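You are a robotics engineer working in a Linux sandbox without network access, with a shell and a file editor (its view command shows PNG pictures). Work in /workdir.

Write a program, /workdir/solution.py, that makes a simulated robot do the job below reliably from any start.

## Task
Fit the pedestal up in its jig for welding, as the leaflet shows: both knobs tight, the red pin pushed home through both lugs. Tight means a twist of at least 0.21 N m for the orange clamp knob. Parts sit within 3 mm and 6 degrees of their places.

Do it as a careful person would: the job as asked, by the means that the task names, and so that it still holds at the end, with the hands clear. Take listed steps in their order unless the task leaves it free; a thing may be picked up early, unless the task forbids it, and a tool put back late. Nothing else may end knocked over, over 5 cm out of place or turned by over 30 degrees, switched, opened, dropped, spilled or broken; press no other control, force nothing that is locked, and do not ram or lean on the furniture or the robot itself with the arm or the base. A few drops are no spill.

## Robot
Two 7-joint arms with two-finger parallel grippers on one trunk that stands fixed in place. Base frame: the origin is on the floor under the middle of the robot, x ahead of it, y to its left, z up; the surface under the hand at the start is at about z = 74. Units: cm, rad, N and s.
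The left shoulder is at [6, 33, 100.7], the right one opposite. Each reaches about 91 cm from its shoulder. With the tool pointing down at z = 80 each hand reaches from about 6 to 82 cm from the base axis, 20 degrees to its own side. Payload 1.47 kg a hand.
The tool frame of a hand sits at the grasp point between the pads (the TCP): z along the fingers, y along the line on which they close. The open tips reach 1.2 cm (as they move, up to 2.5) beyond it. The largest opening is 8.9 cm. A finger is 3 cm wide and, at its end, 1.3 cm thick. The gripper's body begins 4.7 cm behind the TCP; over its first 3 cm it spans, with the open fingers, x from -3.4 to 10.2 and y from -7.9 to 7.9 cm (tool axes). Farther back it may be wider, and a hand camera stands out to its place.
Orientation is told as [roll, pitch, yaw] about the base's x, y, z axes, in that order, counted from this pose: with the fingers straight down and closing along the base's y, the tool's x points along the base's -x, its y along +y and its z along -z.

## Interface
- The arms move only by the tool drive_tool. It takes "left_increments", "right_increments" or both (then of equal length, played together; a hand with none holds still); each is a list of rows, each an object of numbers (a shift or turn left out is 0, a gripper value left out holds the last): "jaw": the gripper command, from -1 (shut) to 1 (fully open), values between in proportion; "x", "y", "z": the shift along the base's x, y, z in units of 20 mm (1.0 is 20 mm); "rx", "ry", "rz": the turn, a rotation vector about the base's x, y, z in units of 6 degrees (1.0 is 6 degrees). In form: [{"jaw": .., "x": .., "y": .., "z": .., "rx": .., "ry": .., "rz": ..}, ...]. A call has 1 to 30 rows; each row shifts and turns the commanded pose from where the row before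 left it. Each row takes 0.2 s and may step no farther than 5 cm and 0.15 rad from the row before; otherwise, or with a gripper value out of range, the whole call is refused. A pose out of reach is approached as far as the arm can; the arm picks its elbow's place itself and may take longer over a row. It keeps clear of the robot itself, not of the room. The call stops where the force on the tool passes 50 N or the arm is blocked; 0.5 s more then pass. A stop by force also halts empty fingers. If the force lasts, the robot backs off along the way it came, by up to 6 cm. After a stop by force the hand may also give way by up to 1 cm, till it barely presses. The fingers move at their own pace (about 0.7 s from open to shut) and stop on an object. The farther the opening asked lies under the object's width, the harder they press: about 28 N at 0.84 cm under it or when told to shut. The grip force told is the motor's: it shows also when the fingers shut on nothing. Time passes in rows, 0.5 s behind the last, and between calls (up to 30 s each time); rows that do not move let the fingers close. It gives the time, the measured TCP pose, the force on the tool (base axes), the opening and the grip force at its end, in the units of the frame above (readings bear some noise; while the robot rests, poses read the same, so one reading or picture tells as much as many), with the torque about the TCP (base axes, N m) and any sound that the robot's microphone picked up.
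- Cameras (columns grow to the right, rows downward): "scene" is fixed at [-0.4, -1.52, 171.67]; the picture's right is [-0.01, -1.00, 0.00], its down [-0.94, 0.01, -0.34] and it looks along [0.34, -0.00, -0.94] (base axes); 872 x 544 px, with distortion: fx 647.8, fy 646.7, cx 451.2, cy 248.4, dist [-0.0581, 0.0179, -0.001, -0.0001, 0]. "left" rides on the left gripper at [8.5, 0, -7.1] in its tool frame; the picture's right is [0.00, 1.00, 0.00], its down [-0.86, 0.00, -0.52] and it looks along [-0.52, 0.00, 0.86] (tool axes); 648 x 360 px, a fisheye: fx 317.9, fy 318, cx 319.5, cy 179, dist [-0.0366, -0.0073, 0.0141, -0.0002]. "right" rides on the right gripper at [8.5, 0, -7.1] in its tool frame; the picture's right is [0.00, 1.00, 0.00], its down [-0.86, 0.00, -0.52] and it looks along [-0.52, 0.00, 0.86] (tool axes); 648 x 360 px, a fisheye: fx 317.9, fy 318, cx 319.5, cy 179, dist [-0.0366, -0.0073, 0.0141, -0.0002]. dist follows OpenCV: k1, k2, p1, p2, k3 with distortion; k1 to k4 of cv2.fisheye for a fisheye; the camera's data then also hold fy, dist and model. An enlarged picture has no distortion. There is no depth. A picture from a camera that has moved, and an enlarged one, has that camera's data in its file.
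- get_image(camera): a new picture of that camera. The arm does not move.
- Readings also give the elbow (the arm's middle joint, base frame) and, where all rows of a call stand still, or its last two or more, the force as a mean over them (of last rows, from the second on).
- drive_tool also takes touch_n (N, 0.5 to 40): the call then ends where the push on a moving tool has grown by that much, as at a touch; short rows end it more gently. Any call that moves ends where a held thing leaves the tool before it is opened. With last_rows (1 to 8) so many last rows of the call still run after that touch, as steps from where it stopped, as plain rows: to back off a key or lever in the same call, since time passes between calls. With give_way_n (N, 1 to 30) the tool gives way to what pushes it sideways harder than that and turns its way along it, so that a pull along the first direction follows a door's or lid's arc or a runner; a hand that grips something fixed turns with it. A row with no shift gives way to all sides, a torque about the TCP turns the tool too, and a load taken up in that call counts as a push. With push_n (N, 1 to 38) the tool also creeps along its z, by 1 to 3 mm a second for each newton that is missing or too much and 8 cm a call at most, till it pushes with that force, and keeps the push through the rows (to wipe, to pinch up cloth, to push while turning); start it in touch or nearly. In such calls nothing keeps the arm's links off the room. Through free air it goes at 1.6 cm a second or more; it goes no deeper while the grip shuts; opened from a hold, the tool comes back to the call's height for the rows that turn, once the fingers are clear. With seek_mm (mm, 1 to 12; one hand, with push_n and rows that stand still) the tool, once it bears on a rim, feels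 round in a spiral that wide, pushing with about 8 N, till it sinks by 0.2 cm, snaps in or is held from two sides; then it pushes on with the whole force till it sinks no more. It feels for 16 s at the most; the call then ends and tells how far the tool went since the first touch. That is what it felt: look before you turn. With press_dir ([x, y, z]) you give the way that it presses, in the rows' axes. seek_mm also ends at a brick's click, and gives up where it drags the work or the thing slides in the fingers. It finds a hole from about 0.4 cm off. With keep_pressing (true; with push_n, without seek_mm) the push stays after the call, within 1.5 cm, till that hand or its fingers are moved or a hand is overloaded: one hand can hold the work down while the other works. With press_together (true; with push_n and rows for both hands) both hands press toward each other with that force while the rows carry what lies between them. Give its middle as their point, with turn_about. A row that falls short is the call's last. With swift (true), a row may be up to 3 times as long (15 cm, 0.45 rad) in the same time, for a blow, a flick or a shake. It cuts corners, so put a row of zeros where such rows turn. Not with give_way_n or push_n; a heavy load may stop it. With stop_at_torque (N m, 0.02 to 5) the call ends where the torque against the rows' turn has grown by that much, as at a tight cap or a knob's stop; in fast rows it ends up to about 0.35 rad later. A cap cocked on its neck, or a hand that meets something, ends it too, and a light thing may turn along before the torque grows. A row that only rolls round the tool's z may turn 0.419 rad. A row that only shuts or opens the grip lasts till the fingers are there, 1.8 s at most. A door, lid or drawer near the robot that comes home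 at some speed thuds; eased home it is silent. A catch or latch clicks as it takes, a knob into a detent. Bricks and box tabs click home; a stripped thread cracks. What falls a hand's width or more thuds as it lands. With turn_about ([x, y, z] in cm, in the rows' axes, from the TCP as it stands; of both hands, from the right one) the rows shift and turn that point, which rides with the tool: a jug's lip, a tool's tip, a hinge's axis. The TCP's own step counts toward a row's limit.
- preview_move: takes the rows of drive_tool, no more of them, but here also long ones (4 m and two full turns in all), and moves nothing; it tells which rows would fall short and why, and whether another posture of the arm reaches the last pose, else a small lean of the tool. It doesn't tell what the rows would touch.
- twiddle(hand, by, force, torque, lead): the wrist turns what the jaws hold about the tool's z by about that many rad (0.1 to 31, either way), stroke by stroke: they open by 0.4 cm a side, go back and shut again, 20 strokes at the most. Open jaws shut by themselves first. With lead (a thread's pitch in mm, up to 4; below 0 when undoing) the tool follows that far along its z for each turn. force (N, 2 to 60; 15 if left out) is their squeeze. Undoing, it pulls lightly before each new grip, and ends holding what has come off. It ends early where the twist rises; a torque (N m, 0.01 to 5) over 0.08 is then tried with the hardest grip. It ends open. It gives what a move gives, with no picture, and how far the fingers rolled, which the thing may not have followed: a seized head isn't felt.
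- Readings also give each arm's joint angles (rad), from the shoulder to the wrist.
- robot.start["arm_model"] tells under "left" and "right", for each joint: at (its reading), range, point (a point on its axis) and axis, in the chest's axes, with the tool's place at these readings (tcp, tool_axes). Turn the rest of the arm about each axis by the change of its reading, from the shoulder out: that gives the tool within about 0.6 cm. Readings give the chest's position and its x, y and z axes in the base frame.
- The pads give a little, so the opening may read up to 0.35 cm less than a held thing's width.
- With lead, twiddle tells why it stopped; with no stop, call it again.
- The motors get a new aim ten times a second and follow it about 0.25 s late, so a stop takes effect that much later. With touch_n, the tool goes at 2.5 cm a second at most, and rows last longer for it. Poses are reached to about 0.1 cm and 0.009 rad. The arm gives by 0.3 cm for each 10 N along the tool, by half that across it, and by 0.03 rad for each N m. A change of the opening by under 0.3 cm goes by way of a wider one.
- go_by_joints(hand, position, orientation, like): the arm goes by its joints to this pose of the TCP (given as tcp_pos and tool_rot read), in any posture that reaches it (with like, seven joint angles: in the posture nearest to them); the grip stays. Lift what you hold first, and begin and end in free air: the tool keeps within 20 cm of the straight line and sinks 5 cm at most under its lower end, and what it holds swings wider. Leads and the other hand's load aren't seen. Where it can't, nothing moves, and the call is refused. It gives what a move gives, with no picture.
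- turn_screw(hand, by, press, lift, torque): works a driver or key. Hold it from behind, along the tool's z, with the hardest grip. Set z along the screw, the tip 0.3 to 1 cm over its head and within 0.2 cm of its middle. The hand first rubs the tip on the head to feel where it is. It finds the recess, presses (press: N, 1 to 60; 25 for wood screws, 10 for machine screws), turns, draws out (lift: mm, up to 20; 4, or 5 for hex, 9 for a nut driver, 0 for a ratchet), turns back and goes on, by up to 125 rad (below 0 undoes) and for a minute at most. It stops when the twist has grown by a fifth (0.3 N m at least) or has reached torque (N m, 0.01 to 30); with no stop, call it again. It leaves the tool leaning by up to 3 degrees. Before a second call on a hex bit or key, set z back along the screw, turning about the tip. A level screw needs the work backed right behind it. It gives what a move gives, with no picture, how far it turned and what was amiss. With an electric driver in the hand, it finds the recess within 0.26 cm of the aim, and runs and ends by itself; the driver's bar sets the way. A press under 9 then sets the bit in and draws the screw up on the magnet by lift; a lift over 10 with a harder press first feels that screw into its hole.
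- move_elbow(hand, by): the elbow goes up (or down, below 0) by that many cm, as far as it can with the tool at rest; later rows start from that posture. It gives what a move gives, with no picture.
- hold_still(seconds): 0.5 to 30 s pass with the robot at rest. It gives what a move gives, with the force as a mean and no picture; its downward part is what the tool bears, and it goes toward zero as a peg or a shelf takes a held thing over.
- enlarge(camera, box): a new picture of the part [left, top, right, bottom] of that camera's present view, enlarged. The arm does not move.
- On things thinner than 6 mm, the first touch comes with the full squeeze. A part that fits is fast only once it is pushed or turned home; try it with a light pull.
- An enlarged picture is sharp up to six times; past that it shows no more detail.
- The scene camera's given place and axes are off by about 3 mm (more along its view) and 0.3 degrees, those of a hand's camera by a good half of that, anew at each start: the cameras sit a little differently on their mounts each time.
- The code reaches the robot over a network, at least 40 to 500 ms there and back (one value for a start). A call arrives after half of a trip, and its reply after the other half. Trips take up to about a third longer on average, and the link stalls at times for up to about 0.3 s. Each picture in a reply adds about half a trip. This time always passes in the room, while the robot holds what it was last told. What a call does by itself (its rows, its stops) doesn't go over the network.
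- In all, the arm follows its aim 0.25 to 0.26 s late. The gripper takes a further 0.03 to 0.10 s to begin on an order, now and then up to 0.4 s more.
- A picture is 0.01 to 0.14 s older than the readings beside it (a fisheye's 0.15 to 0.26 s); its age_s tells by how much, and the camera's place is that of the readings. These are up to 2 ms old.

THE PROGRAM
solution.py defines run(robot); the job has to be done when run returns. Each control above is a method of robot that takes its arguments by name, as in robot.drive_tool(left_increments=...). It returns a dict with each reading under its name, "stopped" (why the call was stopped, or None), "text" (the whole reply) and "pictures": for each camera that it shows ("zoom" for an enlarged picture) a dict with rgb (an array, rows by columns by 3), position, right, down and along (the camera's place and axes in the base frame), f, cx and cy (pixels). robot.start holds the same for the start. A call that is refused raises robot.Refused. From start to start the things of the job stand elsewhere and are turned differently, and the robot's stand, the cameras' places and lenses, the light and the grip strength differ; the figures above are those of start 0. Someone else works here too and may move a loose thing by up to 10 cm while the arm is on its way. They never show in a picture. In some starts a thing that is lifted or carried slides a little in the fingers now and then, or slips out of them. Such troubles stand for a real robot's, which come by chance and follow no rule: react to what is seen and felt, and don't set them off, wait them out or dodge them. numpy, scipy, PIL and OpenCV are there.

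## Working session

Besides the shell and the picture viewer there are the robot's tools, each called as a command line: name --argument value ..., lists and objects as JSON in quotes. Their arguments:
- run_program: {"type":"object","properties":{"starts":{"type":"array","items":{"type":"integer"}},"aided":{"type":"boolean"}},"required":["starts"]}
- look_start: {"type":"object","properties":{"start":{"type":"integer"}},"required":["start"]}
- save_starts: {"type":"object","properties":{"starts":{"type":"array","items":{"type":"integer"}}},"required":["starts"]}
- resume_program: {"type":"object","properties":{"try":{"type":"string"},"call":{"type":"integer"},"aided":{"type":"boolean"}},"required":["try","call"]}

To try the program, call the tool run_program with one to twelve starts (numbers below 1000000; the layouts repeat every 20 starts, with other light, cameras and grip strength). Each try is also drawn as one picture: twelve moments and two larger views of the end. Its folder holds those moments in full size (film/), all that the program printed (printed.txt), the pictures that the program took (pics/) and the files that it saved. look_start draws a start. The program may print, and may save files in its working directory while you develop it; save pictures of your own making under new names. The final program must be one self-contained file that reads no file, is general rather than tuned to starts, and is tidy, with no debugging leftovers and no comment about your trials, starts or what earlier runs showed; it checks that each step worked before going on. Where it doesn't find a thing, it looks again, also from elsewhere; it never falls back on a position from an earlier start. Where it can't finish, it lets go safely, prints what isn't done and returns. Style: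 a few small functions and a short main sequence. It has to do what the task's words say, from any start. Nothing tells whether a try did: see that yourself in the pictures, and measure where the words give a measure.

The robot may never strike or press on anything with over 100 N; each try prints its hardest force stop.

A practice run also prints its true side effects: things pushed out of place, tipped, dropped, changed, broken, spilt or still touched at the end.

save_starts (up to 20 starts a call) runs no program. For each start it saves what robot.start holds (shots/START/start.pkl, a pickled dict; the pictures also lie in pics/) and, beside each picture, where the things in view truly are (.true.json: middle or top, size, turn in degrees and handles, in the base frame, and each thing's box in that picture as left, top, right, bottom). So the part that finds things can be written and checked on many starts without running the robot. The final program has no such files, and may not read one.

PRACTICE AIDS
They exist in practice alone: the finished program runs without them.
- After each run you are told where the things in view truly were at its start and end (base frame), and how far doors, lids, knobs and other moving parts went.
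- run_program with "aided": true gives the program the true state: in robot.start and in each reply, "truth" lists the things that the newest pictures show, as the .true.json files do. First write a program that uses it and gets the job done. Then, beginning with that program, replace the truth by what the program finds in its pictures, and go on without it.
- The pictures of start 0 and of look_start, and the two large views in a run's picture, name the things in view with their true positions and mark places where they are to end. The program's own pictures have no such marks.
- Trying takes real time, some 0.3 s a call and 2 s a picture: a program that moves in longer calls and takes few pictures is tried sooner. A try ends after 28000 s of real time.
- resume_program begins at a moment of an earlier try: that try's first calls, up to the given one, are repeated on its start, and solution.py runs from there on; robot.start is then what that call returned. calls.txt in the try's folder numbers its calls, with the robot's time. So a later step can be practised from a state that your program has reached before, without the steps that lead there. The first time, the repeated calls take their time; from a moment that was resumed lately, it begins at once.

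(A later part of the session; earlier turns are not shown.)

View /workdir/my/setbacks_047a.png

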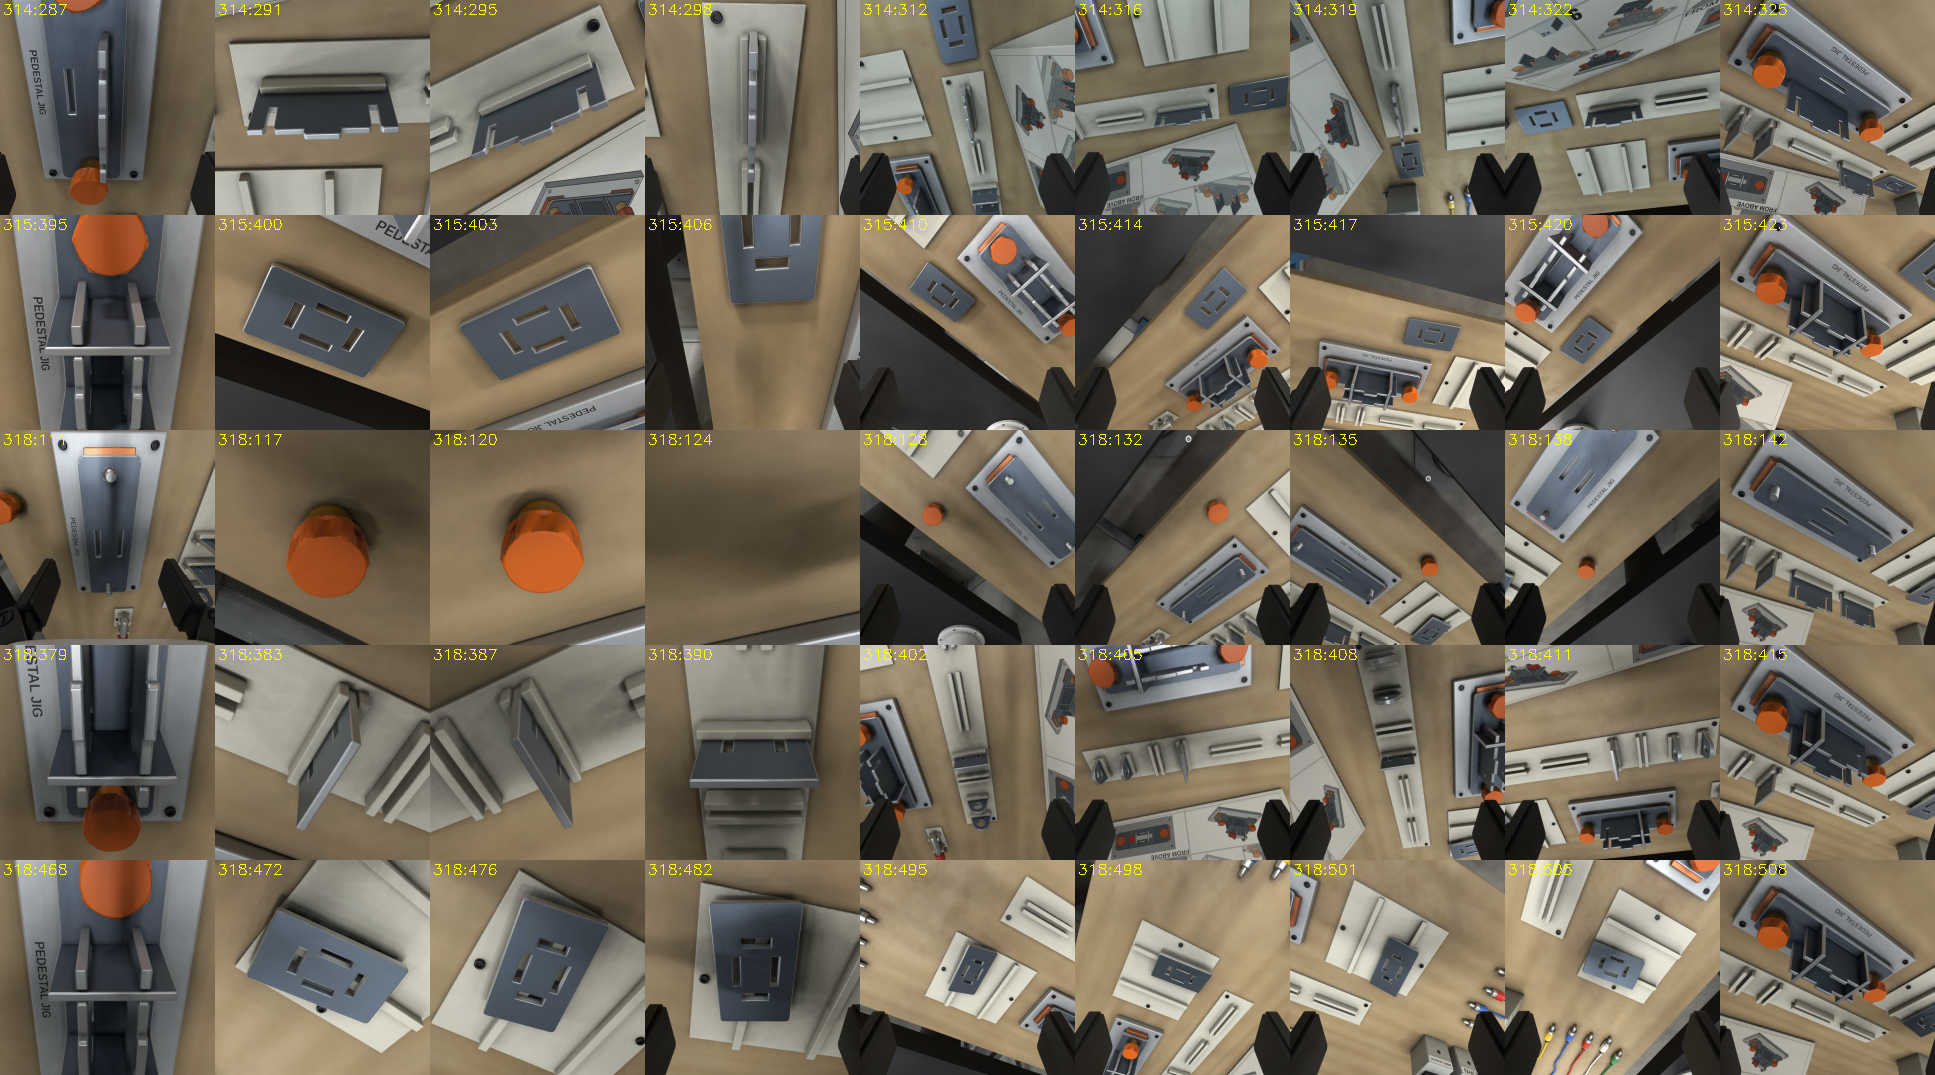

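View /workdir/my/setbacks_047b.png

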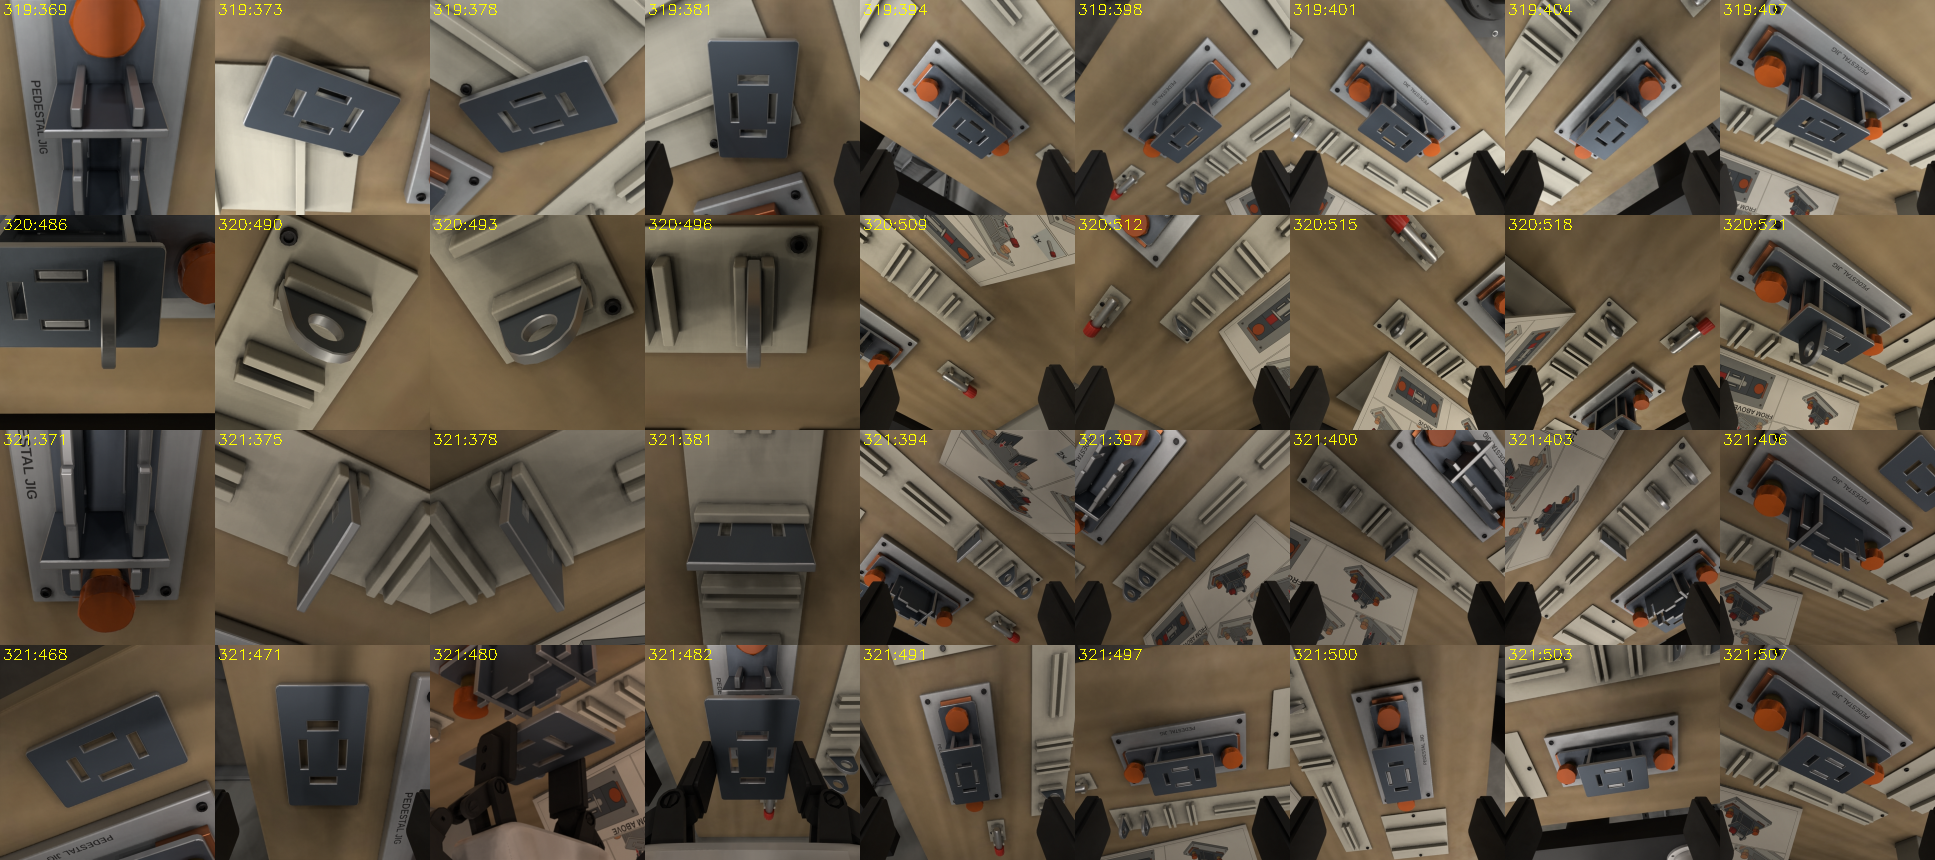

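View /workdir/runs/047_start316/film.png

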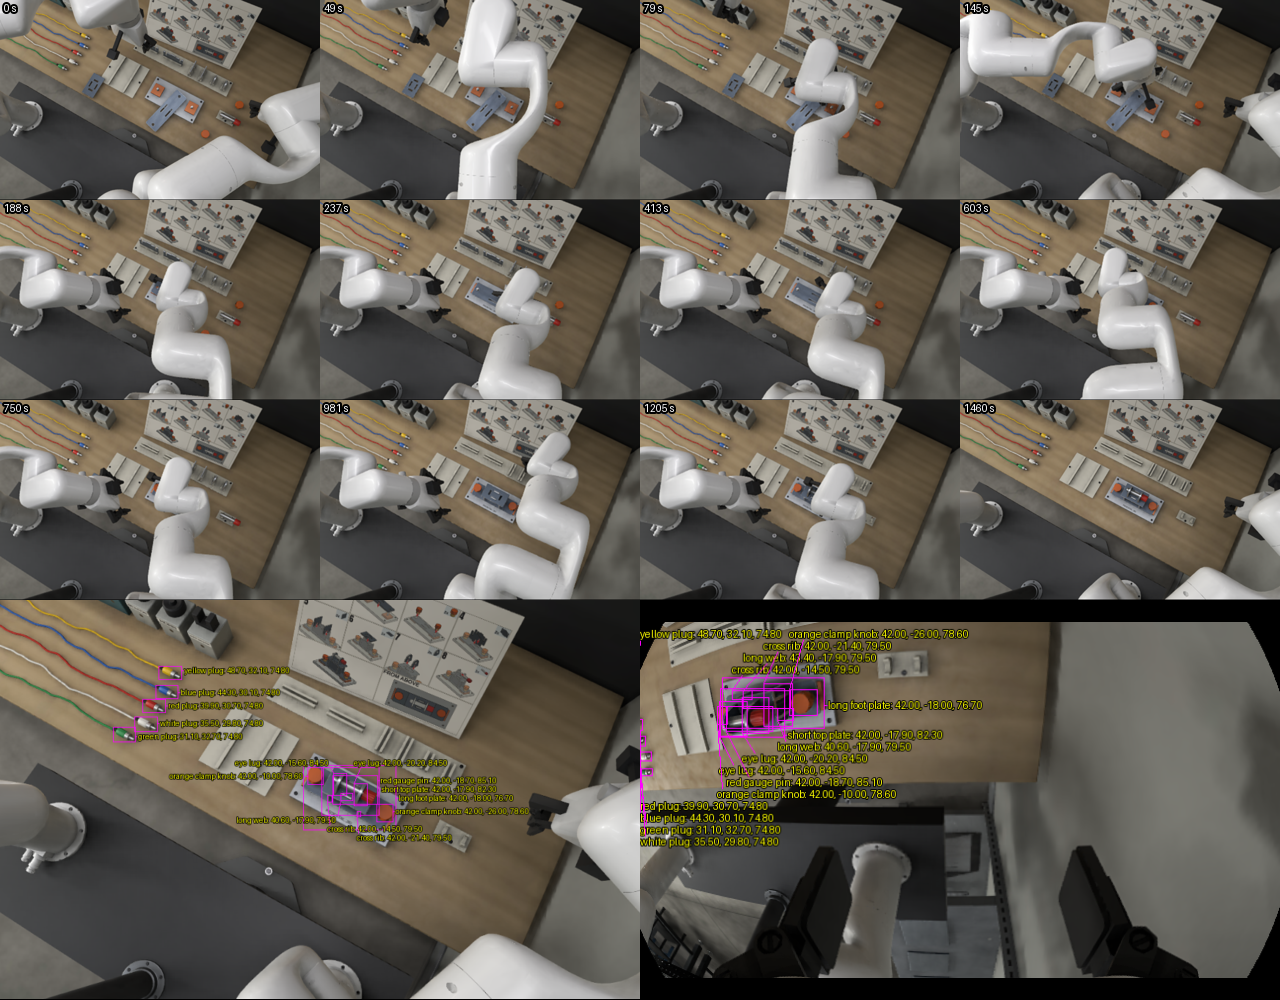

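```bash
cd /workdir && cmp solution.py runs/047_start324/solution.py && echo "solution.py is the file that was tried"; grep -n "^TIGHT_TORQUE\|TIGHT_TORQUE.*=" solution.py | head -2
```

```text
solution.py is the file that was tried
1751:TIGHT_TORQUE, SEATED, PLAY, UPRIGHT_ANGLE = 0.3, 0.28, 0.35, 0.1
1861:        reply = arm.call("twiddle", hand=arm.hand, by=31.0, force=15.0, torque=TIGHT_TORQUE, lead=PITCH_MM)
```

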